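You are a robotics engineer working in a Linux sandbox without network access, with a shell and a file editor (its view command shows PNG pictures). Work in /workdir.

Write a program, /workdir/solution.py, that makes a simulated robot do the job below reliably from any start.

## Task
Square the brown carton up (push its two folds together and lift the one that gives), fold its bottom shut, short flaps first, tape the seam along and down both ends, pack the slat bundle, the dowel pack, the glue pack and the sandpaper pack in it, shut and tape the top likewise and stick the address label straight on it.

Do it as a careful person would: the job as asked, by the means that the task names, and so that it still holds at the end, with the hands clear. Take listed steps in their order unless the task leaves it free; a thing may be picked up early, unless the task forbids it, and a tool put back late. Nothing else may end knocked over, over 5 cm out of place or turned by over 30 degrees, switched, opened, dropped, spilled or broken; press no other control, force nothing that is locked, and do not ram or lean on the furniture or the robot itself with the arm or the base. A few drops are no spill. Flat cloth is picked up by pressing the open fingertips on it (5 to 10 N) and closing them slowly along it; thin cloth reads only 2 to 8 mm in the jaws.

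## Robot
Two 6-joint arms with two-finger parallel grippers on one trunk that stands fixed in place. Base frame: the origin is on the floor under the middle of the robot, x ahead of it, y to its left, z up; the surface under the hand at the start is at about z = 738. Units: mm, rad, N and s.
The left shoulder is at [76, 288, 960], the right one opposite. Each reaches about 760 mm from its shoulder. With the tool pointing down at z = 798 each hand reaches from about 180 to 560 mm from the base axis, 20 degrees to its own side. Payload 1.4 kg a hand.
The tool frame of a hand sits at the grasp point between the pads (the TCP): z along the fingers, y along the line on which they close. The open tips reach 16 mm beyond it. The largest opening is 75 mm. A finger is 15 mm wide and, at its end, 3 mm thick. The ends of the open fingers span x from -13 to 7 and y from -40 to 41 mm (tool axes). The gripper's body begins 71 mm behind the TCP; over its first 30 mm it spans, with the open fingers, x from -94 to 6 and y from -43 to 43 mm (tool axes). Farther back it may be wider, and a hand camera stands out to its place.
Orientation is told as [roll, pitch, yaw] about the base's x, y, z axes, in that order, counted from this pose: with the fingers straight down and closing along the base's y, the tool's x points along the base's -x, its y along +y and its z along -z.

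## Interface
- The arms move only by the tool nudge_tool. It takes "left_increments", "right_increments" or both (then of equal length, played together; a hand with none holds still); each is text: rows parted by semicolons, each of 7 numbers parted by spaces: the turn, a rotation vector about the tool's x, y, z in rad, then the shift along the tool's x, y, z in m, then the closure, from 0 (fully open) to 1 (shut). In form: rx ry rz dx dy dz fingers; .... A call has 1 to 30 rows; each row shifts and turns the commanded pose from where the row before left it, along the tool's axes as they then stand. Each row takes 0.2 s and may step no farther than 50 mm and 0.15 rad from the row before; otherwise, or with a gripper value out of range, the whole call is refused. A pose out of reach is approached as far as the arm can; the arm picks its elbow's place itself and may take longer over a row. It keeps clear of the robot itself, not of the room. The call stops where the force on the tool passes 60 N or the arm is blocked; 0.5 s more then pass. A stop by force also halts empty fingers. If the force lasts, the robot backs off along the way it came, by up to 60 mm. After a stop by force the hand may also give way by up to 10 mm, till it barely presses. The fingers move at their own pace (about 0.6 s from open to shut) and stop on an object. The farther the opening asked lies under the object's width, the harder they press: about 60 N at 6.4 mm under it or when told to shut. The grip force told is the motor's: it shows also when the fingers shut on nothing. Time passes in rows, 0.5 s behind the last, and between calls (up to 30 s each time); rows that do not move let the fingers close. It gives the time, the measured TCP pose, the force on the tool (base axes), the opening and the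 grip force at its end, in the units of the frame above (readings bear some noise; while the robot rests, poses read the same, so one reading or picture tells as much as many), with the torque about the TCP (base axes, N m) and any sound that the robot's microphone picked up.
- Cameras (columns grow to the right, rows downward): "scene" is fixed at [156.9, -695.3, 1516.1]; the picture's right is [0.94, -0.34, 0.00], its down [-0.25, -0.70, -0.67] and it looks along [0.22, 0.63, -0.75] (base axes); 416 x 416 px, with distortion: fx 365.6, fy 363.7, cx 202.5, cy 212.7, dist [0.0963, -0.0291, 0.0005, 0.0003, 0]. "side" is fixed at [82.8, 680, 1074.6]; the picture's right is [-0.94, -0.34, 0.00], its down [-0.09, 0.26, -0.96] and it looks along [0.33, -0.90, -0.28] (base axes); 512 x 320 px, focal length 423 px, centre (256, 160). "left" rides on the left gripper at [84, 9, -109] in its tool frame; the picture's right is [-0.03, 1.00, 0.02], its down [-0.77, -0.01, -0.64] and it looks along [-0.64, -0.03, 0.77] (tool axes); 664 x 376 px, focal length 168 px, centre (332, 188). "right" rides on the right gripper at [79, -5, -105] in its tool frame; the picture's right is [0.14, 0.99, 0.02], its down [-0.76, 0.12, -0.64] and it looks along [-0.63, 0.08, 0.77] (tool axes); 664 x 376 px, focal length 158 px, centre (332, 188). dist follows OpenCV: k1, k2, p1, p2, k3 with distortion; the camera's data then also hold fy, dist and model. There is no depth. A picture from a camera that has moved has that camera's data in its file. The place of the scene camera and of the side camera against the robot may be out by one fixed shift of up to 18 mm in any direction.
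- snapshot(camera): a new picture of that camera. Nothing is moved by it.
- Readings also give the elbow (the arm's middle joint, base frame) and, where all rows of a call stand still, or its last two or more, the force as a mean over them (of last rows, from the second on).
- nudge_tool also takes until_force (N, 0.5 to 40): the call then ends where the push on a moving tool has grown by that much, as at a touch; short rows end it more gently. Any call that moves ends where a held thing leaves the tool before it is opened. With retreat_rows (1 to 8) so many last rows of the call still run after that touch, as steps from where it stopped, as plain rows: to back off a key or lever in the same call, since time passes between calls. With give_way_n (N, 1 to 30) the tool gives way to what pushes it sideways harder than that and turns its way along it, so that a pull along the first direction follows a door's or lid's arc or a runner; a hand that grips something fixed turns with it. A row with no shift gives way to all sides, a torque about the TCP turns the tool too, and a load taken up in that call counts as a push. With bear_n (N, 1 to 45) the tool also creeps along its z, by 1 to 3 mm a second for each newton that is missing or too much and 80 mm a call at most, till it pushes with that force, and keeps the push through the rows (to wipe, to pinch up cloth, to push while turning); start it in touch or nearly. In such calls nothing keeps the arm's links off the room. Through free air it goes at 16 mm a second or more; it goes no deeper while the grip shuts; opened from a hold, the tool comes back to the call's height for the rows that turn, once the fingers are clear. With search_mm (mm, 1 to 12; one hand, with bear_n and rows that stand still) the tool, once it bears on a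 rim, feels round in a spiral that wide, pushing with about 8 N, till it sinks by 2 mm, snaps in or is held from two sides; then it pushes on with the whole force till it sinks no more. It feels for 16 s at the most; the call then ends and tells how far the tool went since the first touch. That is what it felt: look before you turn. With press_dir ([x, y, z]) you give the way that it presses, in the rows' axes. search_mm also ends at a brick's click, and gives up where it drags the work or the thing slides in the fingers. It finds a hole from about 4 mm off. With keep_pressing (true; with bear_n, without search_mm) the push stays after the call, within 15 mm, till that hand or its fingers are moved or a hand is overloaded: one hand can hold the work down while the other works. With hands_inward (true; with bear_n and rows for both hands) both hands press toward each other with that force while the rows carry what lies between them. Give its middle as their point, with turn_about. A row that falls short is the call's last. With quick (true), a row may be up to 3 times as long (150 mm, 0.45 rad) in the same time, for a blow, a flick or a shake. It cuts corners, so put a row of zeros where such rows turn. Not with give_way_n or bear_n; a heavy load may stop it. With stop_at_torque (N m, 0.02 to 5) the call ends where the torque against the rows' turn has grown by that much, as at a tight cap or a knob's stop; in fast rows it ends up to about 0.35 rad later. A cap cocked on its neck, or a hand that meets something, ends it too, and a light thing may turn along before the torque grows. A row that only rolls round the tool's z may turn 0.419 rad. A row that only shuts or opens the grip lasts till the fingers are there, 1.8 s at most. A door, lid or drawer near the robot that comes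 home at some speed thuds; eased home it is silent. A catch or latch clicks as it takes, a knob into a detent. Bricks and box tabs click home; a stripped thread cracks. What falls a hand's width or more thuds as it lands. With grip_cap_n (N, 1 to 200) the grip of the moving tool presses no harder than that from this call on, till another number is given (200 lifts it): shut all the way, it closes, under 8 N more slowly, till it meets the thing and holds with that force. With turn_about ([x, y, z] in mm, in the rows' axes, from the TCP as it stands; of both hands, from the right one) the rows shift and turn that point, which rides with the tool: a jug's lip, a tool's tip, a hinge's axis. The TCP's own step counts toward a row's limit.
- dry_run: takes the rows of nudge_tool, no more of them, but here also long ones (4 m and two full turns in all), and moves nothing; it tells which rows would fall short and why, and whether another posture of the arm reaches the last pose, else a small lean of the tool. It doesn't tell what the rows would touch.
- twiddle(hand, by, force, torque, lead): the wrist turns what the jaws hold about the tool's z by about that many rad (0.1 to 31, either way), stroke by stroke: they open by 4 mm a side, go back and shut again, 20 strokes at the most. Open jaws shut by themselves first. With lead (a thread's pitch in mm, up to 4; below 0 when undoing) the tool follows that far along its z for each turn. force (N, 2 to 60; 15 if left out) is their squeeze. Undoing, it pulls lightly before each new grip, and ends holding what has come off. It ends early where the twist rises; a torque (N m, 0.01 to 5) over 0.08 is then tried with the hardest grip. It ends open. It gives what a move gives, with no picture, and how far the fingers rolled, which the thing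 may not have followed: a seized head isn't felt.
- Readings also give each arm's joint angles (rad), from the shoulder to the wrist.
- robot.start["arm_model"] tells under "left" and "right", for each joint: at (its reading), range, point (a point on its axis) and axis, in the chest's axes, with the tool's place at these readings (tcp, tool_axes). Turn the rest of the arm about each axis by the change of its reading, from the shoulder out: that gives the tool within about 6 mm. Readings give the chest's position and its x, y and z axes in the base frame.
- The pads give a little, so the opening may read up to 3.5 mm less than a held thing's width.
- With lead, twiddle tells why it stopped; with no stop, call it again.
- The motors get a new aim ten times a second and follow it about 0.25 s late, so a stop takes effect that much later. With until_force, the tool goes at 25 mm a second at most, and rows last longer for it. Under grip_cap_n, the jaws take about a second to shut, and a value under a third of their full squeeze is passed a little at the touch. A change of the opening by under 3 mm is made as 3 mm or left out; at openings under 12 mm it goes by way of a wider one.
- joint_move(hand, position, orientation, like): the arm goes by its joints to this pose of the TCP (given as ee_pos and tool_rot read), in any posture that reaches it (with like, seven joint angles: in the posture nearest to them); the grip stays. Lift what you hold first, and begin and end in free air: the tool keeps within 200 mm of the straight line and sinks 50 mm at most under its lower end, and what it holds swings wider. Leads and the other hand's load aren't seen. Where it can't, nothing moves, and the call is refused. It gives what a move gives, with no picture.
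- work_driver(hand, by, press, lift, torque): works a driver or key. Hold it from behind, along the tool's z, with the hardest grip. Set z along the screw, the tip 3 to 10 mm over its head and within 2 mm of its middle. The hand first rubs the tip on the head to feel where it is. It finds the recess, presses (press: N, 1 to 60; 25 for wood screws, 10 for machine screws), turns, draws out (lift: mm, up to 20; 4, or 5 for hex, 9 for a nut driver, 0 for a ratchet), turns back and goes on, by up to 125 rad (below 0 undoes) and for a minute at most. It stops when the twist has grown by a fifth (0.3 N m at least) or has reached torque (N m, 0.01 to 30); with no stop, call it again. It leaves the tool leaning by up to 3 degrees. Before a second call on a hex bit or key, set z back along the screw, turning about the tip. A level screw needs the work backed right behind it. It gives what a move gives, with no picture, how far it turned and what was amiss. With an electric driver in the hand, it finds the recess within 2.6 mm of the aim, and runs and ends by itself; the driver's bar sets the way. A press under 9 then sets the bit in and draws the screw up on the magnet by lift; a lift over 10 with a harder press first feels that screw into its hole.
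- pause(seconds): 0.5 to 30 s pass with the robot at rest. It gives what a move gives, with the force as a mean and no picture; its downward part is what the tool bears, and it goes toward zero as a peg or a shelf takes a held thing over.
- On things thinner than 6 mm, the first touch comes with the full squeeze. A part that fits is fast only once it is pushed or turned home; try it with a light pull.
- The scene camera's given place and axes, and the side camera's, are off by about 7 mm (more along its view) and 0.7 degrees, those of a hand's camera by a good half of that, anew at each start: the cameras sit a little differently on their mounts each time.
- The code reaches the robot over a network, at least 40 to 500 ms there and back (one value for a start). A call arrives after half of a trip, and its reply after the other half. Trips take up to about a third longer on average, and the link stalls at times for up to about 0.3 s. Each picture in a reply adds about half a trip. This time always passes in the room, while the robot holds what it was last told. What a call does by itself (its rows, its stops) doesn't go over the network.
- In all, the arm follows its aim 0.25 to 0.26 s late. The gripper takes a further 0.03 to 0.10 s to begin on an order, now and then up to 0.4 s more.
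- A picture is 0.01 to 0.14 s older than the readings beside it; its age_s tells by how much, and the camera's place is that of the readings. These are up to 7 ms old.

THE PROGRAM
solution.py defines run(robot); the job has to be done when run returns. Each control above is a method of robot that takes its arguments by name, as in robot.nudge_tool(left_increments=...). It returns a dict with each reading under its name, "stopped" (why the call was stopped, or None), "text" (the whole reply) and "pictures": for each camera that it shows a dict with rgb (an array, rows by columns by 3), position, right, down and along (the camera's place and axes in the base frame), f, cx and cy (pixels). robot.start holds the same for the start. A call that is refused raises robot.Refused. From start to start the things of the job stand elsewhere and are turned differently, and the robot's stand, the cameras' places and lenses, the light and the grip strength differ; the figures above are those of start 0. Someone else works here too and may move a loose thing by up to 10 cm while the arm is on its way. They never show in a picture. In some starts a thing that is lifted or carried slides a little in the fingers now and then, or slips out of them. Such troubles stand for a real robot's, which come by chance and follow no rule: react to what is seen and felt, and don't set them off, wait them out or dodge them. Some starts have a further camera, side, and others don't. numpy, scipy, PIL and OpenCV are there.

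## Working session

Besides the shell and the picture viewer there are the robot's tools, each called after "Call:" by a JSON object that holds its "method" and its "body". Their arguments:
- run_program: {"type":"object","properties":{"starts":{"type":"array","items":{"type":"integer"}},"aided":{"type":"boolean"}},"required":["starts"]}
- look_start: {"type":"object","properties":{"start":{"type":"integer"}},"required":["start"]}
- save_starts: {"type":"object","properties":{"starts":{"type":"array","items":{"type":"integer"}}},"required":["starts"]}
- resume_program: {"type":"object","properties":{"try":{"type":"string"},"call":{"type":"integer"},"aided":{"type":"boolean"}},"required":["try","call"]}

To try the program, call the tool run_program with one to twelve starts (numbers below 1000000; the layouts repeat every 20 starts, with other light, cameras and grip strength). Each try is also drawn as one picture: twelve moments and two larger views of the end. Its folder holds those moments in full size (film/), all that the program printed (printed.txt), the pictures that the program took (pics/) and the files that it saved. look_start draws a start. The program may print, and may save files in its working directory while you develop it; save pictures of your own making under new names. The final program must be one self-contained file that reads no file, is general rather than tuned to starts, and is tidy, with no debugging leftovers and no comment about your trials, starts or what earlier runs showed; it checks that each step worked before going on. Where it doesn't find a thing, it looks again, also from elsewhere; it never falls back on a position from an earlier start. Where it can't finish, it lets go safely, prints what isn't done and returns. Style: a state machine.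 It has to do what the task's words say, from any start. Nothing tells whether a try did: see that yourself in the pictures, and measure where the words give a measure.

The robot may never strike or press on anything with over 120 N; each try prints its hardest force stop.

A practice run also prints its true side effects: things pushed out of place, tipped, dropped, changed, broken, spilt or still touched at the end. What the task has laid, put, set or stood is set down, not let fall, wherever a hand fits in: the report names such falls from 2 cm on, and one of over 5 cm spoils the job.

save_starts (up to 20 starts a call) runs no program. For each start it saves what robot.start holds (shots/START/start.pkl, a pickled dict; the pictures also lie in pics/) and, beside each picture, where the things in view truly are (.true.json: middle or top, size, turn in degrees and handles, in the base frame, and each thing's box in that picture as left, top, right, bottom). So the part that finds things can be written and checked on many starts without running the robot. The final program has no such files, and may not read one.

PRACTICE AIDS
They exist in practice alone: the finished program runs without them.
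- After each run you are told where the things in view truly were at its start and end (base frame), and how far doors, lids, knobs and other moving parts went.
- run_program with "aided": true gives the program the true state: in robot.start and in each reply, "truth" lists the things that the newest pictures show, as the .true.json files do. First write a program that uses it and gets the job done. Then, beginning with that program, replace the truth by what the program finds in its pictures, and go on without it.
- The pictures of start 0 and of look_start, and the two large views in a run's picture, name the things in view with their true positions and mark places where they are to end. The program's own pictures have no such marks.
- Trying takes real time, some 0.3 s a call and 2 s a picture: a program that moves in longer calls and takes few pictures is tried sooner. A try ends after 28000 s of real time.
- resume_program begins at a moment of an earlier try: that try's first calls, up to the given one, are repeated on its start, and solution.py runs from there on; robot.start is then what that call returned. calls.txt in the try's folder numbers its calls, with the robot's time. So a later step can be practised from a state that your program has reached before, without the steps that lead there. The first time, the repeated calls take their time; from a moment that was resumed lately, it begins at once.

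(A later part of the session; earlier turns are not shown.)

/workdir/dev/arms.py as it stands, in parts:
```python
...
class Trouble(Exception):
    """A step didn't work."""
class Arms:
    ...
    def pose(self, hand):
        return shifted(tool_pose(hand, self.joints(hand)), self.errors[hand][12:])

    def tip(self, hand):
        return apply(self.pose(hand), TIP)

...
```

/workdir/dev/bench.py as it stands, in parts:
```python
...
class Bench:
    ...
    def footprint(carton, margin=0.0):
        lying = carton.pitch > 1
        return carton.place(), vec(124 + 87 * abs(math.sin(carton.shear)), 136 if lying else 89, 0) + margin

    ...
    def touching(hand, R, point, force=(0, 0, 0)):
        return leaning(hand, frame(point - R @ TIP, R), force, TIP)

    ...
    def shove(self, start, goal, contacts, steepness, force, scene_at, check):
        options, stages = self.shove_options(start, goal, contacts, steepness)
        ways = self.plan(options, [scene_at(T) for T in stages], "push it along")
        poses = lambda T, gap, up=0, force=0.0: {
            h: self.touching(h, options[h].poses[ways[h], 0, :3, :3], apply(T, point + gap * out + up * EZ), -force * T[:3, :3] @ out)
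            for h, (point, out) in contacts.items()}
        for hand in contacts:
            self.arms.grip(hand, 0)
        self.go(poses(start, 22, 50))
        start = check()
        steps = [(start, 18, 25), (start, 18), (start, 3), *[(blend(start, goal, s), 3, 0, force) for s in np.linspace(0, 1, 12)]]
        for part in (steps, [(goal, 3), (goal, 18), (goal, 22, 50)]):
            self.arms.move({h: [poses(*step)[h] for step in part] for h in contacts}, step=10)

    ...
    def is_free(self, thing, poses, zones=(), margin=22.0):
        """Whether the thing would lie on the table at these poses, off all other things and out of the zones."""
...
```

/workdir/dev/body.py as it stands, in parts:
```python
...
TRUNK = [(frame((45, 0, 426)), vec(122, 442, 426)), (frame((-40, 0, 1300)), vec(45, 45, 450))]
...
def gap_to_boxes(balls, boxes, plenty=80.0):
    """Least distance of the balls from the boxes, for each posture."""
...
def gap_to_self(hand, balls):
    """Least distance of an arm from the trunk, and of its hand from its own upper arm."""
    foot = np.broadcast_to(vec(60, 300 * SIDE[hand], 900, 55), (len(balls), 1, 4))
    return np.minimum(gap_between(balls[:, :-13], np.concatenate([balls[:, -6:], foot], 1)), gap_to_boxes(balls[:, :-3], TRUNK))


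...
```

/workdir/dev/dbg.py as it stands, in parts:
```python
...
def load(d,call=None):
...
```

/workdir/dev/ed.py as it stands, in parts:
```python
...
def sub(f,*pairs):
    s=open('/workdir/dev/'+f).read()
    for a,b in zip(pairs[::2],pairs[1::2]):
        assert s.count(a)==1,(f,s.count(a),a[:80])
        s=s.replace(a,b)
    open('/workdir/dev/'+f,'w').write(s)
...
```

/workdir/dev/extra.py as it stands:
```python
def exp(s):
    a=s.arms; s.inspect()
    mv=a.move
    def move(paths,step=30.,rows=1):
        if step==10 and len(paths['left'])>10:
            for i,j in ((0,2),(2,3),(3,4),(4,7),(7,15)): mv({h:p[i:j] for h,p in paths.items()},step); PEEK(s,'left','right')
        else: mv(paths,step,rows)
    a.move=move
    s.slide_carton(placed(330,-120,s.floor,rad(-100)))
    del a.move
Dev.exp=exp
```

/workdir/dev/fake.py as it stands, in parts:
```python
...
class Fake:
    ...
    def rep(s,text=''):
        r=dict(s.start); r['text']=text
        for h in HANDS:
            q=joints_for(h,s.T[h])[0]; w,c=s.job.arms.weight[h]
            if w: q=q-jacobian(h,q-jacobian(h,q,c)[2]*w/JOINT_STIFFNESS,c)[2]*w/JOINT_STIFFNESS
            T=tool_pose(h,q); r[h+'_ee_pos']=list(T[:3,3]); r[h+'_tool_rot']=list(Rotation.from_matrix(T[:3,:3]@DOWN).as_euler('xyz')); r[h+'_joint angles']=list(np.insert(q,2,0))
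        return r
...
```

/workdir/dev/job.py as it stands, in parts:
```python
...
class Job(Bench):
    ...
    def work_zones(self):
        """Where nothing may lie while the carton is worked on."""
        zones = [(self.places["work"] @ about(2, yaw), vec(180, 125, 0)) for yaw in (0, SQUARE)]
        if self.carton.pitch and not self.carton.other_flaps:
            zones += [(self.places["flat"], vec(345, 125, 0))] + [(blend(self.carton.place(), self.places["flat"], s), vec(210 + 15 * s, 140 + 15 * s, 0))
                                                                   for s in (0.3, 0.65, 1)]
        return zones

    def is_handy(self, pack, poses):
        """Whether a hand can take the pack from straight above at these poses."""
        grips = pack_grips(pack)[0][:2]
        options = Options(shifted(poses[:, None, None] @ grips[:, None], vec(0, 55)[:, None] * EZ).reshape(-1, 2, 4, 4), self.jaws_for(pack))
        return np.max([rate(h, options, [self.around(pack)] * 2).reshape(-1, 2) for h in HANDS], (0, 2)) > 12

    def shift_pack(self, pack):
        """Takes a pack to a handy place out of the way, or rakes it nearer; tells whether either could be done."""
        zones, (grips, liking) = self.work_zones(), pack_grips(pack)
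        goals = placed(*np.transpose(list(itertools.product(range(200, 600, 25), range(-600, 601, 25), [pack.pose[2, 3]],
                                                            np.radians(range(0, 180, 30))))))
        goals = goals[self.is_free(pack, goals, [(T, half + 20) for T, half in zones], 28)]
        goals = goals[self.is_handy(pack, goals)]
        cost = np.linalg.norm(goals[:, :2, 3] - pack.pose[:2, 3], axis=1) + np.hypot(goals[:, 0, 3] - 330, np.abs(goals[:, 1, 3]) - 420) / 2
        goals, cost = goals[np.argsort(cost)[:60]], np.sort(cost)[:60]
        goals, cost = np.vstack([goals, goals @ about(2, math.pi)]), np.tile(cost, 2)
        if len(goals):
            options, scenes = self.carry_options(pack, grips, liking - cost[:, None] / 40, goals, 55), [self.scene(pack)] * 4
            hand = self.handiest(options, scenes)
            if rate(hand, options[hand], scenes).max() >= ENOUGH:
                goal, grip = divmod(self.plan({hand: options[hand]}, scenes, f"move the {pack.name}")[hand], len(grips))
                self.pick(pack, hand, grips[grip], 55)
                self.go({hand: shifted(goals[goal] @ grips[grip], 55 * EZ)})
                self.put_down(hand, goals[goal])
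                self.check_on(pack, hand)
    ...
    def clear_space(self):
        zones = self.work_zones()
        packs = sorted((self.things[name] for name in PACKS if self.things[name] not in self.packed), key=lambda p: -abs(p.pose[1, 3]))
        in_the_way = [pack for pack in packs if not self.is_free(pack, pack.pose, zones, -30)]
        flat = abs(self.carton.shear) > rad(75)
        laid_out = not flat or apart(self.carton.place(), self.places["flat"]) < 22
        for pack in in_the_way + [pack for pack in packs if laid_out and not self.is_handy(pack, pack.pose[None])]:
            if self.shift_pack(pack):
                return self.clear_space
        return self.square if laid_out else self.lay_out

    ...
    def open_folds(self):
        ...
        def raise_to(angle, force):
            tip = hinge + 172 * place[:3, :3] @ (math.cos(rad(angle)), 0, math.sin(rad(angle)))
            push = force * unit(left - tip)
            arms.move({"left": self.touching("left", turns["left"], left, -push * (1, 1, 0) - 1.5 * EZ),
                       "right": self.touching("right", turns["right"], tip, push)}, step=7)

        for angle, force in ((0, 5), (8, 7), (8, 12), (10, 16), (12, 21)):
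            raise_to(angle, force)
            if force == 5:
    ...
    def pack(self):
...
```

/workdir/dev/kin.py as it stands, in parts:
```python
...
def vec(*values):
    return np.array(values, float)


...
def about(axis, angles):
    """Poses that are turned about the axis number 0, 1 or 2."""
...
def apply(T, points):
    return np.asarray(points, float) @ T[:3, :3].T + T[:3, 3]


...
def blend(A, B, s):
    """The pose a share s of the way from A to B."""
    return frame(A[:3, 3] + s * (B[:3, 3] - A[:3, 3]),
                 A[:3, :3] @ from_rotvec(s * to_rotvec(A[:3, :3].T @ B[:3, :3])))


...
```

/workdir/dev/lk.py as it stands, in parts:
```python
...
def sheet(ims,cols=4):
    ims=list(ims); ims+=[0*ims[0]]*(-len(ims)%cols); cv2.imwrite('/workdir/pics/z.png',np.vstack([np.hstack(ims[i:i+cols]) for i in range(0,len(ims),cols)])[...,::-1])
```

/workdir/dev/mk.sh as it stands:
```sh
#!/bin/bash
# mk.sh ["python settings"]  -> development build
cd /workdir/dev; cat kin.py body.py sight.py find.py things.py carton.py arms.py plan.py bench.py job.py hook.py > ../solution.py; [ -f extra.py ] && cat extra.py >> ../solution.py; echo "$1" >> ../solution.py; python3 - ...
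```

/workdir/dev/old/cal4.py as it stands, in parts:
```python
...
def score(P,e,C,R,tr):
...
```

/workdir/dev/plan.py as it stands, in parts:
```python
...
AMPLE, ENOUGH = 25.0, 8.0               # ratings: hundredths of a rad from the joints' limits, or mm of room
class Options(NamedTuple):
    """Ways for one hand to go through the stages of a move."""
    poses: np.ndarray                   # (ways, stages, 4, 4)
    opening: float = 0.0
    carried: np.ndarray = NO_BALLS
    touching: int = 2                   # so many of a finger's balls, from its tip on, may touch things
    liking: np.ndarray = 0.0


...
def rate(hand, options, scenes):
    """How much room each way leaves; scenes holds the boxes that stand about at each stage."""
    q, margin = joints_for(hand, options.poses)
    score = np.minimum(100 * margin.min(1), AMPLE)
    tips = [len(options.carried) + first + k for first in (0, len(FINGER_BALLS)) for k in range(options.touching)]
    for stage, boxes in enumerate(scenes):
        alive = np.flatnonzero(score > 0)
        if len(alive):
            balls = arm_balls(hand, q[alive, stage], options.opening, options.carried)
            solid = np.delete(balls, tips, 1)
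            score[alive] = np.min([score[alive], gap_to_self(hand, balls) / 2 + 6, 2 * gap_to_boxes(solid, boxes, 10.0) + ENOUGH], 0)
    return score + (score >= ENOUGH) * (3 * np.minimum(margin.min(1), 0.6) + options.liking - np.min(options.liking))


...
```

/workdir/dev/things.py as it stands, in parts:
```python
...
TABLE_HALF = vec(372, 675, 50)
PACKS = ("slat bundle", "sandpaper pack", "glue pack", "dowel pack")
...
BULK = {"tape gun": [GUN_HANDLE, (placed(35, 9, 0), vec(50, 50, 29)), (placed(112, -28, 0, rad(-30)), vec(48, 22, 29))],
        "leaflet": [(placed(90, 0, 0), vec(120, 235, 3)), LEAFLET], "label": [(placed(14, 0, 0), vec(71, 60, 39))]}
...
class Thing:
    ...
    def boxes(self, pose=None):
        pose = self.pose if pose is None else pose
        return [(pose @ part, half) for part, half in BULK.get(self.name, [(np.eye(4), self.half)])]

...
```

```bash
cd /workdir; cat runs/052_start0/out.txt | cut -c1-150 | head -70; cat dev/body.py; cat dev/dbg.py dev/fake.py
```

```text
== survey call 0 t 0 cpu 0
== choose_places call 32 t 44 cpu 26
   floor 736.5 C(315 -215 y-95 p90 s88|0 0 0 0) flat(380 0 y-90) work(370 0 y-65)
== clear_space call 32 t 44 cpu 26
   32 plan move the dowel pack 57 l az-93 tilt15 cam[-1 -10 3]
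   36 see dowel 1 True (315 242 y87) d2 err [-1 2 -0] fit 0.40/0.42
   45 see dowel 1 True (299 401 y0) d2 err [-1 2 0] fit 0.37/0.42
== clear_space call 45 t 97 cpu 27
   45 plan move the glue pack 45 r az47 tilt30 cam[-6 -6 -5]
   48 see glue  1 True (570 -90 y47) d6 err [-1 -3 -0] fit 0.51/0.35
   57 see glue  1 True (547 -299 y-89) d4 err [-4 1 1] fit 0.53/0.35
== clear_space call 57 t 122 cpu 27
== lay_out call 57 t 122 cpu 27
   57 plan slide it 27 l az-26 tilt30 cam[-5 8 -4] r az36 tilt20 cam[-6 8 -0]
   63 glance C(319 -213 y-94 p90 s88|-0 0 0 0) [3, 1] 
   74 inspect C(331 -144 y-78 p90 s88|-0 0 0 0) [0] 
== clear_space call 74 t 150 cpu 28
   75 plan move the slat bundle 44 r az0 tilt0 cam[-10 2 0]
   78 see slat  1 True (347 156 y-163) d160 err [-2 6 0] fit 0.42/0.35
   82 see slat  2 True (348 140 y-163) d144 err [-1 -10 0] fit 0.64/0.35
TROUBLE 82 clear_space the slat bundle has moved 44 ['shift_pack', 'pick', 'check_on']
     peek 83 C(331 -144 y-78 p90 s88|-0 0 0 0)  [239 178 118] [345 54 63]
   90 inspect C(331 -144 y-78 p90 s88|-0 0 0 0) [1, 0] 
== clear_space call 90 t 185 cpu 30
   90 plan move the glue pack 57 r az0 tilt0 cam[0 -10 0]
   94 see glue  1 True (551 -297 y-89) d4 err [0 3 1] fit 0.53/0.35
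   103 see glue  1 True (354 -424 y-150) d4 err [2 -1 -0] fit 0.50/0.35
== clear_space call 103 t 212 cpu 30
== lay_out call 103 t 212 cpu 30
   103 plan slide it 27 l az0 tilt10 cam[-9 5 -2] r az-36 tilt20 cam[-6 7 -3]
   108 glance C(331 -144 y-78 p90 s88|0 0 0 0) [3, 1] 
   119 inspect C(345 -87 y-80 p90 s88|0 0 0 0) [] 
== clear_space call 119 t 239 cpu 31
== lay_out call 119 t 239 cpu 31
   119 plan slide it 27 l az0 tilt10 cam[-9 5 -2] r az-36 tilt20 cam[-6 7 -3]
   123 glance C(346 -86 y-80 p90 s88|0 0 0 0) [3, 1] 
   134 inspect C(349 -74 y-81 p90 s88|0 0 0 0) [] 
== clear_space call 134 t 259 cpu 32
== lay_out call 134 t 259 cpu 32
   134 plan slide it 27 l az0 tilt10 cam[-9 5 -2] r az-36 tilt20 cam[-6 7 -3]
   138 glance C(349 -74 y-81 p90 s88|0 0 0 0) [3, 1] 
   149 inspect C(355 -55 y-82 p90 s88|0 0 0 0) [] 
== clear_space call 149 t 278 cpu 32
== lay_out call 149 t 278 cpu 32
   149 plan slide it 27 l az0 tilt10 cam[-9 5 -2] r az-36 tilt20 cam[-6 7 -3]
   153 glance C(355 -54 y-82 p90 s88|0 0 0 0) [3, 1] 
   164 inspect C(358 -47 y-83 p90 s88|0 0 0 0) [] 
== clear_space call 164 t 296 cpu 33
== lay_out call 164 t 296 cpu 33
   164 plan slide it 27 l az0 tilt10 cam[-9 5 -2] r az-36 tilt20 cam[-6 7 -3]
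   168 glance C(358 -47 y-83 p90 s88|0 0 0 0) [3] 
   179 inspect C(359 -45 y-84 p90 s88|0 0 0 0) [] 
== clear_space call 179 t 314 cpu 33
== lay_out call 179 t 314 cpu 33
   179 plan slide it 27 l az0 tilt10 cam[-9 5 -2] r az-36 tilt20 cam[-6 7 -3]
   183 glance C(359 -44 y-84 p90 s88|0 0 0 0) [3, 1] 
   194 inspect C(360 -40 y-85 p90 s88|0 0 0 0) [] 
== clear_space call 194 t 332 cpu 34
== lay_out call 194 t 332 cpu 34
   194 plan slide it 27 l az0 tilt10 cam[-9 5 -2] r az-36 tilt20 cam[-6 7 -3]
   198 glance C(360 -39 y-84 p90 s88|0 0 0 0) [3] 
   209 inspect C(361 -37 y-85 p90 s88|0 0 0 0) [] 
== clear_space call 209 t 350 cpu 34
STOP clear_space


# ---------------------------------------------------------------- the robot's shape
def _rod(a, b, r0, r1, n):
    return [[*(np.array(a) + (np.array(b) - a) * s), r0 + (r1 - r0) * s] for s in np.linspace(0, 1, n)]


# Balls (x, y, z, radius) in tool axes.
FINGER_BALLS = np.array([[-3, 0, 10, 6], [-5, 0, -4, 9], [-6, 0, -22, 12], [-28, 0, -24, 11], [-10, 0, -46, 17],
                         [-38, 0, -48, 16], [-62, 0, -56, 13]], float)
HAND_BALLS = np.array([[x, y, -86, 22] for x in (-12, -44, -76) for y in (-22, 22)]
                      + _rod((-44, 0, -115), (-44, 0, -175), 34, 38, 3)
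                      + _rod((5, 0, -135), (55, 0, -128), 12, 12, 3) + [[84, 0, -114, 24]], float)
NO_BALLS = np.zeros((0, 4))
TRUNK = [(frame((45, 0, 426)), vec(122, 442, 426)), (frame((-40, 0, 1300)), vec(45, 45, 450))]


def arm_balls(hand, q, opening, carried=NO_BALLS):
    """Balls that cover an arm, for many postures at once: (postures, balls, 4)."""
    q = np.atleast_2d(q)
    zero = np.zeros(len(q))
    out = np.stack([np.cos(q[:, 0]), np.sin(q[:, 0]), zero], 1)
    across = np.stack([-out[:, 1], out[:, 0], zero], 1)
    along = lambda lean: np.sin(lean)[:, None] * out + np.cos(lean)[:, None] * EZ
    shoulder = vec(60, -300, 960) + 20 * out
    elbow = shoulder + UPPER_ARM * along(q[:, 1])
    knee = elbow + 75 * along(q[:, 1] + q[:, 2] - 0.9)
    wrist = elbow + FOREARM * along(q[:, 1] + q[:, 2] - FOREARM_BEND)
    lean = q[:, 1:4].sum(1)
    link, x0 = along(lean), along(lean + math.pi / 2)
    c5, s5, c6, s6 = (f(q[:, j:j + 1]) for j in (4, 5) for f in (np.cos, np.sin))
    y0, z = s5 * across - c5 * link, c5 * across + s5 * link
    axes = np.stack([c6 * x0 + s6 * y0, c6 * y0 - s6 * x0, z], 1)
    finger = FINGER_BALLS + np.maximum(opening / 2 + 7 - FINGER_BALLS[:, 3:], 0) * (0, 1, 0, 0)
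    local = np.vstack([carried, finger, finger * (1, -1, 1, 1), HAND_BALLS])
    places = [(wrist + WRIST_LINK * link)[:, None] + (local[:, :3] - WRIST_IN_TOOL) @ axes]
    radii = [local[:, 3]]
    for a, b, n, r in ((wrist + WRIST_LINK * link - 46 * x0, wrist, 2, 36), (wrist, knee, 5, 36), (elbow, shoulder, 6, 42)):
        places.append(a[:, None] + (b - a)[:, None] * np.linspace(0, 1, n)[None, :, None])
        radii.append(np.full(n, float(r)))
    places = np.concatenate(places, 1) * (1, -SIDE[hand], 1)
    return np.concatenate([places, np.broadcast_to(np.concatenate(radii)[None, :, None], places.shape[:2] + (1,))], 2)


def gap_to_box(balls, pose, half):
    """Distance of each ball from a box; below 0 inside it."""
    d = np.abs(pose[:3, :3].T @ (balls[..., :3] - pose[:3, 3]).reshape(-1, 3).T) - half[:, None]
    return (np.sqrt((np.maximum(d, 0) ** 2).sum(0)) + np.minimum(d.max(0), 0)).reshape(balls.shape[:-1]) - balls[..., 3]


def gap_to_boxes(balls, boxes, plenty=80.0):
    """Least distance of the balls from the boxes, for each posture."""
    gap, lowest = np.full(len(balls), plenty), (balls[..., 2] - balls[..., 3]).min(0)
    low, high = (balls[..., :3] - balls[..., 3:]).min((0, 1)), (balls[..., :3] + balls[..., 3:]).max((0, 1))
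    for pose, half in boxes:
        extent = np.abs(pose[:3, :3]) @ half + plenty
        if (low < pose[:3, 3] + extent).all() and (high > pose[:3, 3] - extent).all():
            gap = np.minimum(gap, gap_to_box(balls[:, lowest < pose[2, 3] + extent[2]], pose, half).min(1))
    return gap


def gap_between(a, b):
    """Least distance between two sets of balls, for each posture."""
    squares = (a[..., :3] ** 2).sum(-1)[..., None] + (b[..., :3] ** 2).sum(-1)[:, None] - 2 * a[..., :3] @ b[..., :3].swapaxes(1, 2)
    return ((np.sqrt(np.abs(squares)) - b[:, None, :, 3]).min(2) - a[..., 3]).min(1)


def gap_to_self(hand, balls):
    """Least distance of an arm from the trunk, and of its hand from its own upper arm."""
    foot = np.broadcast_to(vec(60, 300 * SIDE[hand], 900, 55), (len(balls), 1, 4))
    return np.minimum(gap_between(balls[:, :-13], np.concatenate([balls[:, -6:], foot], 1)), gap_to_boxes(balls[:, :-3], TRUNK))


def find_path(start, goal, gap, margin):
    """Postures from start to goal that keep clear, by two trees that grow toward each other; None if there is none."""
    low, high = JOINT_LOW + (0, 0, 0.4, 0.03, 0.2, 0.03), JOINT_HIGH - (0, 0, 0.03, 0.03, 0.2, 0.03)
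    ends = np.array([start, goal])
    end_gaps = np.minimum(gap(ends) - 3, margin)

    def free(a, b):
        q = np.linspace(a, b, int(np.abs(a - b).max() / 0.03) + 2)
        from_ends = np.abs(q[:, None] - ends).max(-1)
        return (gap(q) >= np.minimum(margin, (end_gaps + 70 * from_ends).min(1))).all()

    path = [start, goal] if free(start, goal) else None
    trees, rng = ([[start]], [[goal]]), np.random.default_rng(0)
    for attempt in range(1500):
        if path:
            break
        tree, other = trees[attempt % 2], trees[1 - attempt % 2]
        q = np.clip(start + rng.random() * (goal - start) + rng.normal(size=6) * rng.uniform(0.1, 0.9), low, high)
        branch = min(tree, key=lambda b: np.abs(b[-1] - q).sum())
        q = branch[-1] + (q - branch[-1]) * min(1.0, 0.5 / np.abs(q - branch[-1]).max())
        if free(branch[-1], q):
            tree.append(branch + [q])
            meet = min(other, key=lambda b: np.abs(b[-1] - q).sum())
            if free(q, meet[-1]):
                path = (tree[-1] + meet[::-1])[::1 if attempt % 2 == 0 else -1]
    if path and len(path) > 2:
        path = [q for a, b in zip(path, path[1:]) for q in np.linspace(a, b, 4, endpoint=False)] + [goal]
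        for _ in range(60):
            i, j = sorted(rng.choice(len(path), 2, replace=False))
            if free(path[i], path[j]):
                path[i:j + 1] = np.linspace(path[i], path[j], j - i + 1)
    return path
"""load a saved state: job=load(dir,call=None) with a Fake robot"""
import os; os.environ['OMP_NUM_THREADS']=os.environ['OPENBLAS_NUM_THREADS']='1'
import sys; sys.path.insert(0,'/workdir'); sys.path.insert(0,'/workdir/dev'); os.makedirs('/tmp/dbg',exist_ok=True); os.chdir('/tmp/dbg')
import solution as S, fake
from solution import *
S.FAKE=True; S.LOG=print
def load(d,call=None):
    lay=int(re.findall(r'\d+',str(d))[-1])%20
    d='/tmp/fake/%d'%d if isinstance(d,int) else '/workdir/runs/'+d
    st=pickle.load(open(d+'/states.pkl','rb')); d=pickle.loads(st[call or max(st)]); robot=fake.Fake(lay); r=Proxy(robot)
    r.start=d['arms']['reading']; job=Dev(r); a=job.arms; a.__dict__.update(d.pop('arms')); job.__dict__.update(d)
    job.things={n:Thing(n) for n in d['things']}
    for n,t in job.things.items(): t.__dict__.update(d['things'][n])
    job.packed=[job.things[n] for n in d['packed']]; job.carton=Carton(*d['carton']); robot.T=dict(a.command); robot.start.update(a.reading); robot.job=job
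    a.look=lambda h:type('V',(),dict(pose=a.pose(h)@CAMERA,hand=h))
    return job
"""kinematic stand-in: fake.py LAYOUT...  -> /tmp/fake/N/out.txt"""
import os; os.environ['OMP_NUM_THREADS']=os.environ['OPENBLAS_NUM_THREADS']='1'
import sys,pickle,importlib.util
sys.path.insert(0,'/workdir/dev')
from kin import *
from multiprocessing import Pool
class Fake:
    class Refused(Exception): pass
    def __init__(s,i):
        s.layout=i; s.start=pickle.load(open(f'/workdir/shots/{i}/start.pkl','rb')); s.start.pop('pictures')
        s.T={h:frame(s.start[h+'_ee_pos'],Rotation.from_euler('xyz',s.start[h+'_tool_rot']).as_matrix()@DOWN) for h in HANDS}
    def rep(s,text=''):
        r=dict(s.start); r['text']=text
        for h in HANDS:
            q=joints_for(h,s.T[h])[0]; w,c=s.job.arms.weight[h]
            if w: q=q-jacobian(h,q-jacobian(h,q,c)[2]*w/JOINT_STIFFNESS,c)[2]*w/JOINT_STIFFNESS
            T=tool_pose(h,q); r[h+'_ee_pos']=list(T[:3,3]); r[h+'_tool_rot']=list(Rotation.from_matrix(T[:3,:3]@DOWN).as_euler('xyz')); r[h+'_joint angles']=list(np.insert(q,2,0))
        return r
    def nudge_tool(s,**k):
        text=''; f=sys._getframe(); L={}
        while f: L[f.f_code.co_name]=f.f_locals; f=f.f_back
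        for h in HANDS:
            for row in (k.get(h+'_increments') or '').split(';'):
                if row:
                    v=np.array(row.split(),float); s.T[h]=s.T[h]@frame(v[3:6]*1000,from_rotvec(v[:3])); q,m=joints_for(h,s.T[h])
                    assert np.linalg.norm(v[3:6])<.05 and np.linalg.norm(v[:3])<.15 and 0<=v[6]<=1
                    if m<.025: text='!! limit %s %s'%(h,np.round(q,2).tolist())
                    if 'grip' in L: s.start[h+'_gripper_width']=max(75*(1-v[6]),s.job.width_of(L['pick']['thing']) if 'pick' in L else 2.6 if 'pinch' in L else 0)
        return s.rep(text)
    def pause(s,seconds): return s.rep()
def one(i):
    d='/tmp/fake/%d'%i; os.makedirs(d,exist_ok=True); os.chdir(d); cv2.setNumThreads(1)
    sp=importlib.util.spec_from_file_location('sol','/workdir/solution.py'); m=importlib.util.module_from_spec(sp); sp.loader.exec_module(m); m.TROUBLES=1
    m.run(Fake(i)); t=open('out.txt').read(); L=t.split('\n')
    print(i,[l for l in L if l.startswith('==')][-1],'lim',t.count('!!'),[l.strip()[-110:] for l in L[-7:] if l.strip(' ~^')] if 'CRASH' in t else L[-2][:170],flush=True)
if __name__=='__main__': Pool(2,maxtasksperchild=1).map(one,[int(a) for a in sys.argv[1:]] or range(20),1)
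```

```bash
cd /workdir; cat dev/kin.py; cat dev/things.py
```

```text
import itertools
import math
import re
from typing import NamedTuple

import numpy as np
import cv2
from scipy.spatial.distance import cdist
from scipy.spatial.transform import Rotation

# ---------------------------------------------------------------- geometry
HANDS = ("left", "right")
OTHER = {"left": "right", "right": "left"}
SIDE = {"left": 1.0, "right": -1.0}
DOWN = np.diag([-1.0, 1.0, -1.0])
EX, EY, EZ = np.eye(3)
rad = math.radians


def vec(*values):
    return np.array(values, float)


def unit(v):
    v = np.asarray(v, float)
    return v / np.linalg.norm(v)


def turn(axis, angle):
    """Rotation matrix about an axis."""
    return cv2.Rodrigues(unit(axis) * float(angle))[0]


def from_rotvec(v):
    return cv2.Rodrigues(np.asarray(v, float))[0]


def to_rotvec(R):
    return Rotation.from_matrix(R).as_rotvec()


def frame(p, R=np.eye(3)):
    """4 x 4 poses from positions and rotations."""
    p, R = np.asarray(p, float), np.asarray(R, float)
    T = np.zeros(np.broadcast_shapes(p.shape[:-1], R.shape[:-2]) + (4, 4))
    T[..., :3, :3], T[..., :3, 3], T[..., 3, 3] = R, p, 1
    return T


def about(axis, angles):
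    """Poses that are turned about the axis number 0, 1 or 2."""
    angles = np.asarray(angles, float)
    T = frame(np.zeros(angles.shape + (3,)))
    i, j = (axis + 1) % 3, (axis + 2) % 3
    T[..., i, i] = T[..., j, j] = np.cos(angles)
    T[..., j, i], T[..., i, j] = np.sin(angles), -np.sin(angles)
    return T


def placed(x, y, z, yaw=0.0):
    return frame(np.stack(np.broadcast_arrays(x, y, z), -1)) @ about(2, yaw)


def yaw_of(T):
    return np.arctan2(T[..., 1, 0], T[..., 0, 0])


def inverse(T):
    return np.linalg.inv(T)


def apply(T, points):
    return np.asarray(points, float) @ T[:3, :3].T + T[:3, 3]


def shifted(T, by):
    return frame(by) @ T


def blend(A, B, s):
    """The pose a share s of the way from A to B."""
    return frame(A[:3, 3] + s * (B[:3, 3] - A[:3, 3]),
                 A[:3, :3] @ from_rotvec(s * to_rotvec(A[:3, :3].T @ B[:3, :3])))


def aim(fingers, camera):
    """Tool axes with the fingers along one direction and the camera's side toward another."""
    z = unit(fingers)
    x = unit(np.asarray(camera, float) - z * (z @ np.asarray(camera, float)))
    return np.column_stack([x, np.cross(z, x), z])


def apart(A, B):
    """How far two poses differ, in mm; a turn counts as it shows 120 mm from its axis."""
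    return np.linalg.norm(A[:3, 3] - B[:3, 3]) + 120 * np.linalg.norm(to_rotvec(A[:3, :3].T @ B[:3, :3]))


def wrap(angle, period=2 * math.pi):
    return (angle + period / 2) % period - period / 2


# ---------------------------------------------------------------- arm kinematics
UPPER_ARM, FOREARM, FOREARM_BEND, WRIST_LINK = 264.0, 252.24, 0.2402, 73.9
WRIST_IN_TOOL = vec(-44.0, 0.0, -166.4)
JOINT_LOW = vec(-2.583, -1.536, 0.035, -1.536, 0.035, -2.059)
JOINT_HIGH = vec(3.019, 2.059, 3.054, 1.536, 3.107, 2.059)
MIRROR = np.diag([1.0, -1.0, 1.0, 1.0])


def arm_points(hand, q):
    """Shoulder, elbow and the two wrist joints."""
    out = vec(math.cos(q[0]), -SIDE[hand] * math.sin(q[0]), 0)
    points = [vec(60, 300 * SIDE[hand], 960) + 20 * out]
    for length, lean in ((UPPER_ARM, q[1]), (FOREARM, q[1] + q[2] - FOREARM_BEND), (WRIST_LINK, q[1] + q[2] + q[3])):
        points.append(points[-1] + length * (math.sin(lean) * out + math.cos(lean) * EZ))
    return np.array(points)


def tool_pose(hand, q):
    R = turn(EZ, q[0]) @ turn(EY, q[1] + q[2] + q[3]) @ turn(EX, q[4] - math.pi / 2) @ turn(EZ, q[5])
    T = frame(arm_points("right", q)[3] - R @ WRIST_IN_TOOL, R)
    return MIRROR @ T @ MIRROR if hand == "left" else T


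def joints_for(hand, T):
    """Joint angles for tool poses, and the room (rad) left to the nearest limit; below 0 is out of reach."""
    T = MIRROR @ T @ MIRROR if hand == "left" else np.asarray(T)
    w = T[..., :3, :3] @ WRIST_IN_TOOL + T[..., :3, 3] - (60, -300, 960)
    q1 = np.arctan2(w[..., 1], w[..., 0])
    c, s = np.cos(q1)[..., None], np.sin(q1)[..., None]
    out, across = c * T[..., 0, :3] + s * T[..., 1, :3], c * T[..., 1, :3] - s * T[..., 0, :3]
    lean = np.arctan2(out[..., 2], T[..., 2, 2]) % (2 * math.pi)
    q5 = np.arccos(np.clip(across[..., 2], -1, 1))
    q6 = np.arctan2(across[..., 0], across[..., 1])
    r = np.hypot(w[..., 0], w[..., 1]) - 20 - WRIST_LINK * np.sin(lean)
    z = w[..., 2] - WRIST_LINK * np.cos(lean)
    cos_bend = (r * r + z * z - UPPER_ARM ** 2 - FOREARM ** 2) / (2 * UPPER_ARM * FOREARM)
    bend = np.arccos(np.clip(cos_bend, -1, 1))
    q2 = np.arctan2(r, z) - np.arctan2(FOREARM * np.sin(bend), UPPER_ARM + FOREARM * np.cos(bend))
    q3 = bend + FOREARM_BEND
    q = np.stack([q1, q2, q3, lean - q2 - q3, q5, q6], -1)
    return q, np.minimum(2.0 * (0.99 - cos_bend), np.minimum(q - JOINT_LOW, JOINT_HIGH - q).min(-1))


JOINT_STIFFNESS = vec(80, 80, 80, 10, 10, 10)       # N m / rad


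def jacobian(hand, q, point):
    """How a point of the tool (m) and the tool's turn (rad) follow the joints."""
    T = tool_pose(hand, q)
    J = np.zeros((6, 6))
    for j in range(6):
        Tj = tool_pose(hand, q + 1e-5 * np.eye(6)[j])
        W = (Tj[:3, :3] @ T[:3, :3].T) / 1e-5
        J[:, j] = [*((apply(Tj, point) - apply(T, point)) / 1e-2), W[2, 1], W[0, 2], W[1, 0]]
    return J


def leaning(hand, T, force, point=(0, 0, 0), torque=(0, 0, 0)):
    """The command with which the soft arm stands at T while it exerts a force at a point of the tool."""
    q = joints_for(hand, T)[0]
    return tool_pose(hand, q + jacobian(hand, q, point).T @ np.r_[force, torque] / JOINT_STIFFNESS)


# ---------------------------------------------------------------- the table and the things on it
TABLE_HALF = vec(372, 675, 50)
PACKS = ("slat bundle", "sandpaper pack", "glue pack", "dowel pack")
KINDS = {  # half sizes, the share by which they vary, and the colours (red, green, blue) that set it off
    "tape gun": ((153, 62, 29), 0.002, (1, -0.9, -0.1)),
    "flat carton": ((205, 135.5, 5.5), 0.002, (0.7, 0.9, -1)),
    "label": ((57, 38, 38), 0.002, (0.3, 0.3, 0)),
    "leaflet": ((30, 210, 1), 0.002, (0, 0.5, 0.5)),
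    "dowel pack": ((42, 23.5, 16), 0.06, (-2, 2, 0)),
    "sandpaper pack": ((49.5, 25.5, 12), 0.06, (1, 0.2, -1)),
    "slat bundle": ((100, 22.5, 11.5), 0.04, (0, 0.5, 0.5)),
    "glue pack": ((54.5, 20, 17), 0.06, (-0.8, -0.2, 1.6)),
}
GUN_HANDLE = (placed(-91, -17.5, 0), vec(60, 11, 15))
LEAFLET = (placed(65, 0, 131) @ about(1, rad(35.5)), vec(2, 210, 163))
LABEL = (placed(0, 0, 38), vec(57, 38, 0.2))
LOOKS = {"tape gun": [GUN_HANDLE] + [(placed(35, 9, 0, rad(30 * k)), vec(52.5, 14.2, 24)) for k in range(6)],
         "leaflet": [LEAFLET], "label": [LABEL]}
BULK = {"tape gun": [GUN_HANDLE, (placed(35, 9, 0), vec(50, 50, 29)), (placed(112, -28, 0, rad(-30)), vec(48, 22, 29))],
        "leaflet": [(placed(90, 0, 0), vec(120, 235, 3)), LEAFLET], "label": [(placed(14, 0, 0), vec(71, 60, 39))]}


def find_table(views, height):
    """The table as a box, from the two longest straight edges: its near and its left one."""
    colours, seen = colour_map(views, height)
    seen = cv2.erode(np.uint8(seen), np.ones((7, 7))) > 0
    slopes = np.stack(np.gradient(cv2.GaussianBlur(colours, (0, 0), 1.5), axis=(0, 1)), -1)[seen]

    def peak(places, votes, span):
        counts, bins = np.histogram(places, 88, span, weights=votes)
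        counts = np.convolve(counts, (1, 2, 1), "valid")
        return counts.max(), bins[counts.argmax()] + 6

    def edges(yaw):
        axes = about(2, yaw)[:2, :2]
        steep = np.linalg.norm(slopes @ axes, axis=1)
        votes = np.maximum(steep - steep[:, ::-1], 0) / (steep.sum(1, keepdims=True) + 0.03)
        ahead, aside = (MAP[seen][:, :2] @ axes).T
        for_left, left = peak(aside, votes[:, 1], (398, 750))
        beside = (aside < left) & (aside > left - 2 * TABLE_HALF[1])
        for_near, near = peak(ahead, (votes[:, 0] - 0.35) * beside, (-2, 350))
        return 2 * for_left + for_near, yaw, near, left

    _, yaw, near, left = max(edges(rad(a)) for a in range(-45, 46))
    return about(2, yaw) @ frame(vec(near, left, height) + TABLE_HALF * (1, -1, -1))


class Thing:
    """Something that stands on the table; its pose is that of its middle. The label's is half way up its feeder."""

    def __init__(self, name):
        self.name, self.half, self.tint = name, vec(*KINDS[name][0]), vec(*KINDS[name][2])
        self.pose, self.clarity = None, 0.0

    def boxes(self, pose=None):
        pose = self.pose if pose is None else pose
        return [(pose @ part, half) for part, half in BULK.get(self.name, [(np.eye(4), self.half)])]

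    def shape(self, values):
        """Its boxes for rows of x, y, the table's height, yaw and three half sizes."""
        poses = placed(values[:, 0], values[:, 1], values[:, 2] + values[:, 6], values[:, 3])[:, None]
        if self.name not in LOOKS:
            return poses, values[:, None, 4:]
        parts, halves = map(np.array, zip(*LOOKS[self.name]))
        return poses @ parts, np.broadcast_to(halves, (len(values),) + halves.shape)

    def fit(self, views, height, x, y, yaw):
        """Fits its shape near a place; gives its pose, half sizes and how well it fits."""
        size = self.half.max()
        spread = np.r_[6 + size / 12, 6 + size / 12, 1, 0.03 + 10 / size, KINDS[self.name][1] * self.half / (1 if len(views) > 1 else 3)]
        values, fit = fit_shape(self.shape, np.r_[x, y, height, yaw, self.half], spread, views, self.tint)
        return placed(*values[:2], height + values[6], values[3]), values[4:], fit

    def search(self, views, table, others, allowed, yaws):
        """Looks for it on a map of the table and fits its shape where it may be."""
        height = table[2, 3] + TABLE_HALF[2]
        colours, seen = colour_map(views, height + self.half[2] * (2 if self.name == "label" else 1.3))
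        valid = seen & covered(MAP, [(table, TABLE_HALF)], -4) & ~covered(MAP, others, 8)
        plan = {"tape gun": LOOKS["tape gun"], "leaflet": BULK["leaflet"][:1]}.get(self.name, [(np.eye(4), self.half)])
        found = []
        for *place, contrast in itertools.islice(spots(plan, colours @ self.tint, valid, allowed, yaws), 5):
            pose, _, fit = self.fit(views, height, *place)
            if not covered(pose[:3, 3], others):
                found.append((fit * contrast, *pose[:2, 3], yaw_of(pose)))
        return self.fit(views, height, *max(found)[1:]) if found else (None, self.half, 0.0)
```

```bash
cd /workdir/dev; rm extra.py; cat > top.py <<'E'
"""top.py STATE [strips] dirs... : top views at the first start of a state -> pics/z.png"""
from dbg import *
def draw(job,title,W=300):
    k=W/1400; im=np.full((int(800*k),W,3),255,np.uint8)
    def poly(T,h,c,t=1):
        p=apply(T,np.array([(-1,-1,0),(1,-1,0),(1,1,0),(-1,1,0)])*h); cv2.polylines(im,[np.int32(np.c_[W/2-p[:,1]*k,(800-p[:,0])*k]*16)],True,c,t,cv2.LINE_AA,4)
    poly(job.table,TABLE_HALF,(120,120,120)); poly(*TRUNK[0],(0,0,0))
    for T,h in job.work_zones() if job.places else []: poly(T,h,(200,230,200))
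    col={'tape gun':(0,0,220),'slat bundle':(0,170,200),'dowel pack':(0,140,0),'glue pack':(220,60,0),'sandpaper pack':(0,110,255)}
    for n,t in job.things.items():
        for b in t.boxes()[:1 if n=='leaflet' else 9]: poly(*b,col.get(n,(160,0,160)))
    poly(*job.footprint(job.carton),(30,70,120)); cv2.putText(im,title,(2,12),0,.45,(0,0,0)); return im
def at(d,state):
    p='/tmp/fake/%d'%d if isinstance(d,int) else '/workdir/runs/'+d
    st=pickle.load(open(p+'/states.pkl','rb')); c=[k for k in sorted(st) if pickle.loads(st[k])['state']==state]
    return load(d,c[0] if c else None)
if __name__=='__main__':
    ds=[int(a) if a.isdigit() else a for a in sys.argv[2:]] or range(20); ims=[draw(at(d,sys.argv[1]),str(d),300 if len(ds)>4 else 500) for d in ds]; c=min(4,len(ims))
    while len(ims)%c: ims.append(ims[0]*0)
    cv2.imwrite('/workdir/pics/z.png',np.vstack([np.hstack(ims[i:i+c]) for i in range(0,len(ims),c)]))
E
./mk.sh "STOP=('stand_up',0)"; time python3 fake.py | cut -c1-100 | head -0; python3 top.py square
```

```text
real	0m37.264s
user	1m4.742s
sys	0m6.131s
```

View /workdir/pics/z.png

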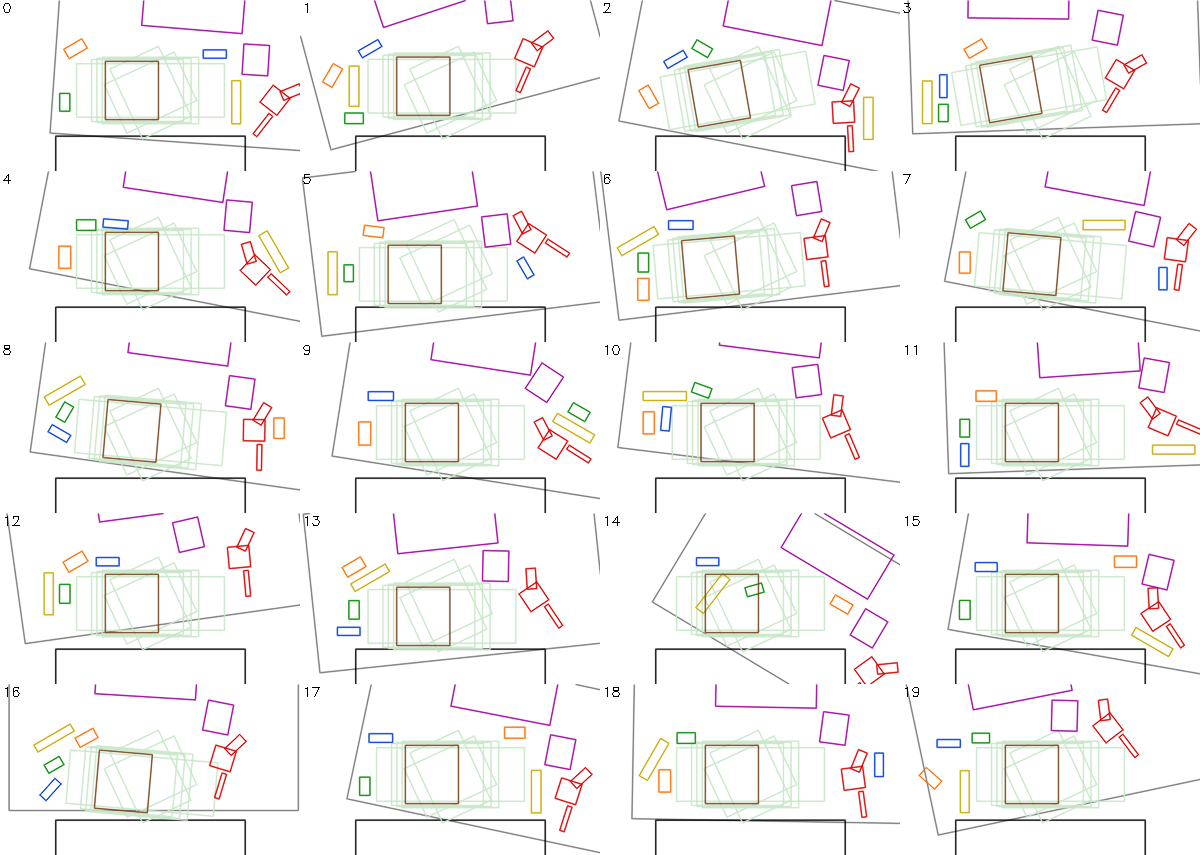

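```bash
cd /workdir/dev; cat ed.py; python3 - <<'E'
from ed import *
sub('body.py','''def arm_balls(''','''class Solid(NamedTuple):
    """A box that not even the fingertips may touch."""
    pose: np.ndarray
    half: np.ndarray


def arm_balls(''')
sub('things.py','return [(pose @ part, half) for part, half in BULK','return [Solid(pose @ part, half) for part, half in BULK')
sub('plan.py','''            solid = np.delete(balls, tips, 1)
            score[alive] = np.min([score[alive], gap_to_self(hand, balls) / 2 + 6, 2 * gap_to_boxes(solid, boxes, 10.0) + ENOUGH], 0)
''','''            gap = np.minimum(gap_to_boxes(np.delete(balls, tips, 1), boxes, 10.0),
                             gap_to_boxes(balls, [box for box in boxes if isinstance(box, Solid)], 10.0))
            score[alive] = np.min([score[alive], gap_to_self(hand, balls) / 2 + 6, 2 * gap + ENOUGH], 0)
''','from its tip on, may touch things','from its tip on, may touch table and carton')
sub('job.py','''zones += [(self.places["flat"], vec(345, 125, 0))] +''','''zones += [(self.places["flat"], vec(325, 80, 0))] +''',
'''        goals = goals[self.is_free(pack, goals, [(T, half + 20) for T, half in zones], 28)]
        goals = goals[self.is_handy(pack, goals)]
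        cost = np.linalg.norm(goals[:, :2, 3] - pack.pose[:2, 3], axis=1) + np.hypot(goals[:, 0, 3] - 330, np.abs(goals[:, 1, 3]) - 420) / 2
        goals, cost = goals[np.argsort(cost)[:60]], np.sort(cost)[:60]
        goals, cost = np.vstack([goals, goals @ about(2, math.pi)]), np.tile(cost, 2)
''','''        goals = goals[self.is_free(pack, goals, [(T, half + 8) for T, half in zones], 20)]
        handy, roomy = self.is_handy(pack, goals), self.is_free(pack, goals, [(T, half + 25) for T, half in zones], 32)
        cost = (np.linalg.norm(goals[:, :2, 3] - pack.pose[:2, 3], axis=1) + np.hypot(goals[:, 0, 3] - 330, np.abs(goals[:, 1, 3]) - 420) / 2
                + 400 * ~handy + 200 * ~roomy)
        order = np.argsort(cost)
        order = order[handy[order] | ~self.is_free(pack, pack.pose, zones, -30)]
        order = np.r_[order[:30], order[30::1 + len(order) // 70]]
        goals, cost = np.vstack([goals[order], goals[order] @ about(2, math.pi)]), np.tile(cost[order], 2)
''',
'''        packs = sorted((self.things[name] for name in PACKS if self.things[name] not in self.packed), key=lambda p: -abs(p.pose[1, 3]))
''','''        packs = [self.things[name] for name in PACKS if self.things[name] not in self.packed]
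''',
'''                       "right": self.touching("right", turns["right"], tip, push)}, step=7)
''','''                       "right": self.touching("right", turns["right"], tip, push)}, step=7)
            if arms.tip("left")[2] > left[2] + 7 and angle < 60:
                raise Trouble("the left fingers have slipped off the fold")
''')
sub('bench.py','''steps = [(start, 18, 25), (start, 18), (start, 3), *[(blend(start, goal, s), 3, 0, force) for s in np.linspace(0, 1, 12)]]''',
'''steps = [(start, 18, 25), (start, 18), (start, 3), *[(blend(start, goal, s), 3, -force, force) for s in np.linspace(0, 1, 12)]]''')
sub('top.py',"pickle.loads(st[k])['state']==state]","pickle.loads(st[k])['state']==state or state=='square' and pickle.loads(st[k])['state']=='clear_space'][-1 if state!='square' else -2:]")
E
./mk.sh "STOP=('stand_up',0)"; time python3 fake.py | cut -c1-100 |grep -v 'STOP stand'; python3 top.py square
```

```text
"""tiny edit helper"""
def sub(f,*pairs):
    s=open('/workdir/dev/'+f).read()
    for a,b in zip(pairs[::2],pairs[1::2]):
        assert s.count(a)==1,(f,s.count(a),a[:80])
        s=s.replace(a,b)
    open('/workdir/dev/'+f,'w').write(s)
def cut(f,a,b,new):
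    """replace from the start of a up to the start of b (None = end of file)"""
    s=open('/workdir/dev/'+f).read(); assert s.count(a)==1,(f,s.count(a),a[:80]); i=s.index(a); j=s.index(b,i+1) if b else len(s)
    open('/workdir/dev/'+f,'w').write(s[:i]+new+s[j:])
1 == square call 52 t 0 cpu 3 lim 0 TROUBLE 62 square the left fingers have slipped off the fold 29 
0 == square call 64 t 0 cpu 3 lim 0 TROUBLE 74 square the left fingers have slipped off the fold 49 
2 == square call 63 t 0 cpu 3 lim 0 TROUBLE 72 square the left fingers have slipped off the fold 29 
3 == square call 63 t 0 cpu 3 lim 0 TROUBLE 73 square the left fingers have slipped off the fold 61 
5 == square call 53 t 0 cpu 3 lim 0 TROUBLE 62 square the left fingers have slipped off the fold 29 
4 == square call 68 t 0 cpu 4 lim 0 TROUBLE 78 square the left fingers have slipped off the fold 46 
6 == square call 63 t 0 cpu 3 lim 0 TROUBLE 73 square the left fingers have slipped off the fold 47 
7 == square call 68 t 0 cpu 4 lim 0 TROUBLE 78 square the left fingers have slipped off the fold 29 
8 == square call 59 t 0 cpu 4 lim 0 TROUBLE 70 square the left fingers have slipped off the fold 70 
10 == square call 60 t 0 cpu 3 lim 0 TROUBLE 70 square the left fingers have slipped off the fold 56
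9 == square call 81 t 0 cpu 9 lim 0 TROUBLE 92 square the left fingers have slipped off the fold 59 
11 == square call 63 t 0 cpu 3 lim 0 TROUBLE 74 square the left fingers have slipped off the fold 60
12 == square call 52 t 0 cpu 2 lim 0 TROUBLE 62 square the left fingers have slipped off the fold 37
13 == square call 61 t 0 cpu 4 lim 0 TROUBLE 70 square the left fingers have slipped off the fold 29
14 == square call 64 t 0 cpu 2 lim 0 TROUBLE 73 square the left fingers have slipped off the fold 14
16 == square call 42 t 0 cpu 2 lim 0 TROUBLE 52 square the left fingers have slipped off the fold 37
17 == square call 63 t 0 cpu 3 lim 0 TROUBLE 72 square the left fingers have slipped off the fold 29
15 == clear_space call 63 t 0 cpu 3 lim 0 TROUBLE 69 clear_space the left arm finds no free way 26 [
18 == square call 63 t 0 cpu 3 lim 0 TROUBLE 73 square the left fingers have slipped off the fold 65
19 == square call 37 t 0 cpu 3 lim 0 TROUBLE 46 square the left fingers have slipped off the fold 29
real	0m39.581s
user	1m12.797s
sys	0m3.418s
```

View /workdir/pics/z.png

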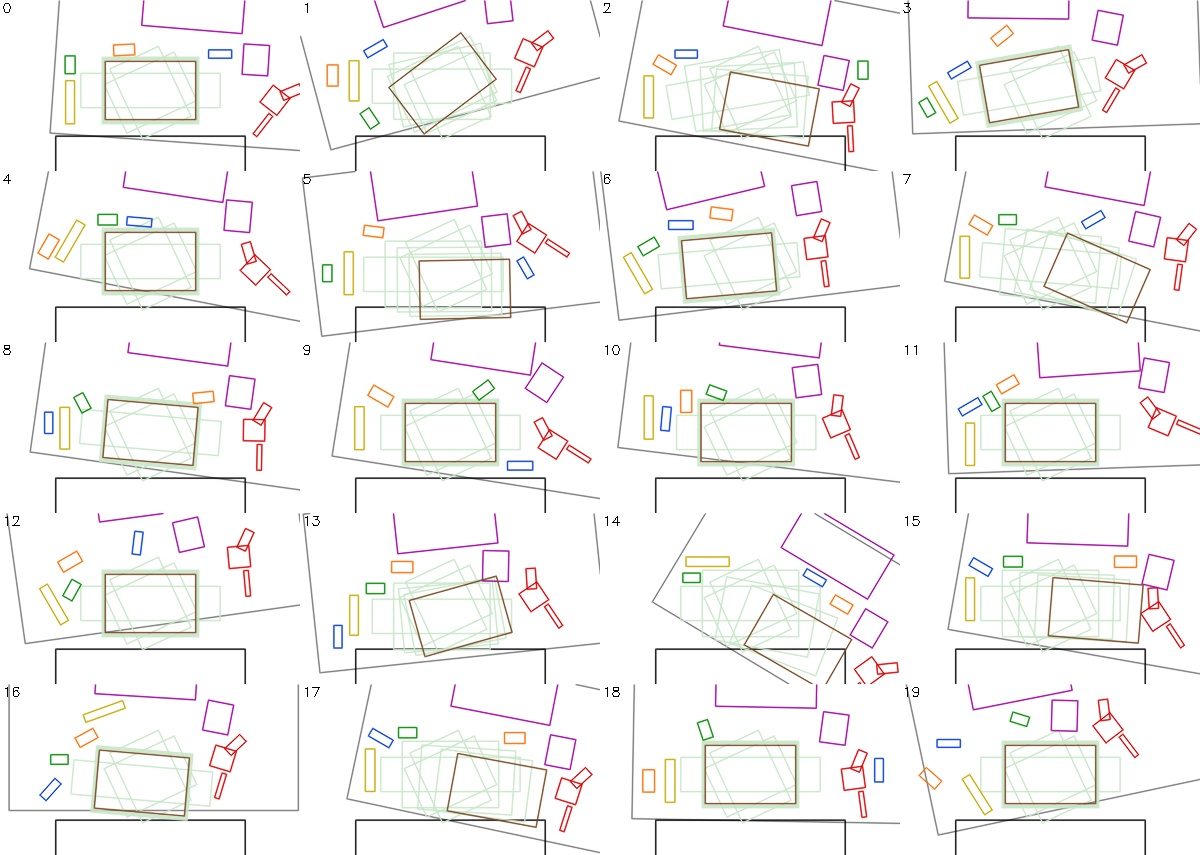

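```bash
cd /workdir/dev; python3 - <<'E'
from ed import *
sub('fake.py','''        return s.rep(text)
''','''        r=s.rep(text)
        if 'raise_to' in L: r.update({k:v for k,v in s.last.items() if k.startswith('left')})
        s.last=r; return r
''')
E
tail -12 /tmp/fake/15/out.txt | cut -c1-200; python3 fake.py 0 1
```

```text
   34 plan move the glue pack 70 l az21 tilt30 cam[-8 -3 -5]
== clear_space call 44 t 0 cpu 1
   44 plan move the dowel pack 50 l az-146 tilt15 cam[-8 -5 3]
== clear_space call 54 t 0 cpu 1
== lay_out call 54 t 0 cpu 1
   54 plan push it along 29 l az0 tilt10 cam[-9 5 -2] r az0 tilt0 cam[-7 -7 0]
== clear_space call 63 t 0 cpu 3
   64 plan move the dowel pack 26 l az-77 tilt43 cam[1 7 -7]
     why left [575 174 827] az-77 tilt43 cam[1 7 -7] q [0.1, 0.89, 1.24, 0.72, 0.86, -1.44] m 0.62 self 80 box 0 ball -2 gap 53 other 301
     why left [250 -301 827] az-77 tilt43 cam[1 7 -7] q [1.28, 1.06, 0.99, 0.34, 1.52, -0.36] m 0.51 self 40 box 0 ball -2 gap 53 other 49
     other [365 -123 844] [0.35, 0.16, 2.22, 0.44, 1.01, -1.43]
TROUBLE 69 clear_space the left arm finds no free way 26 ['shift_pack', 'go', 'travel', 'route', 'route']
1 == stand_up call 88 t 0 cpu 3 lim 0 STOP stand_up
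0 == stand_up call 101 t 0 cpu 4 lim 0 STOP stand_up
```

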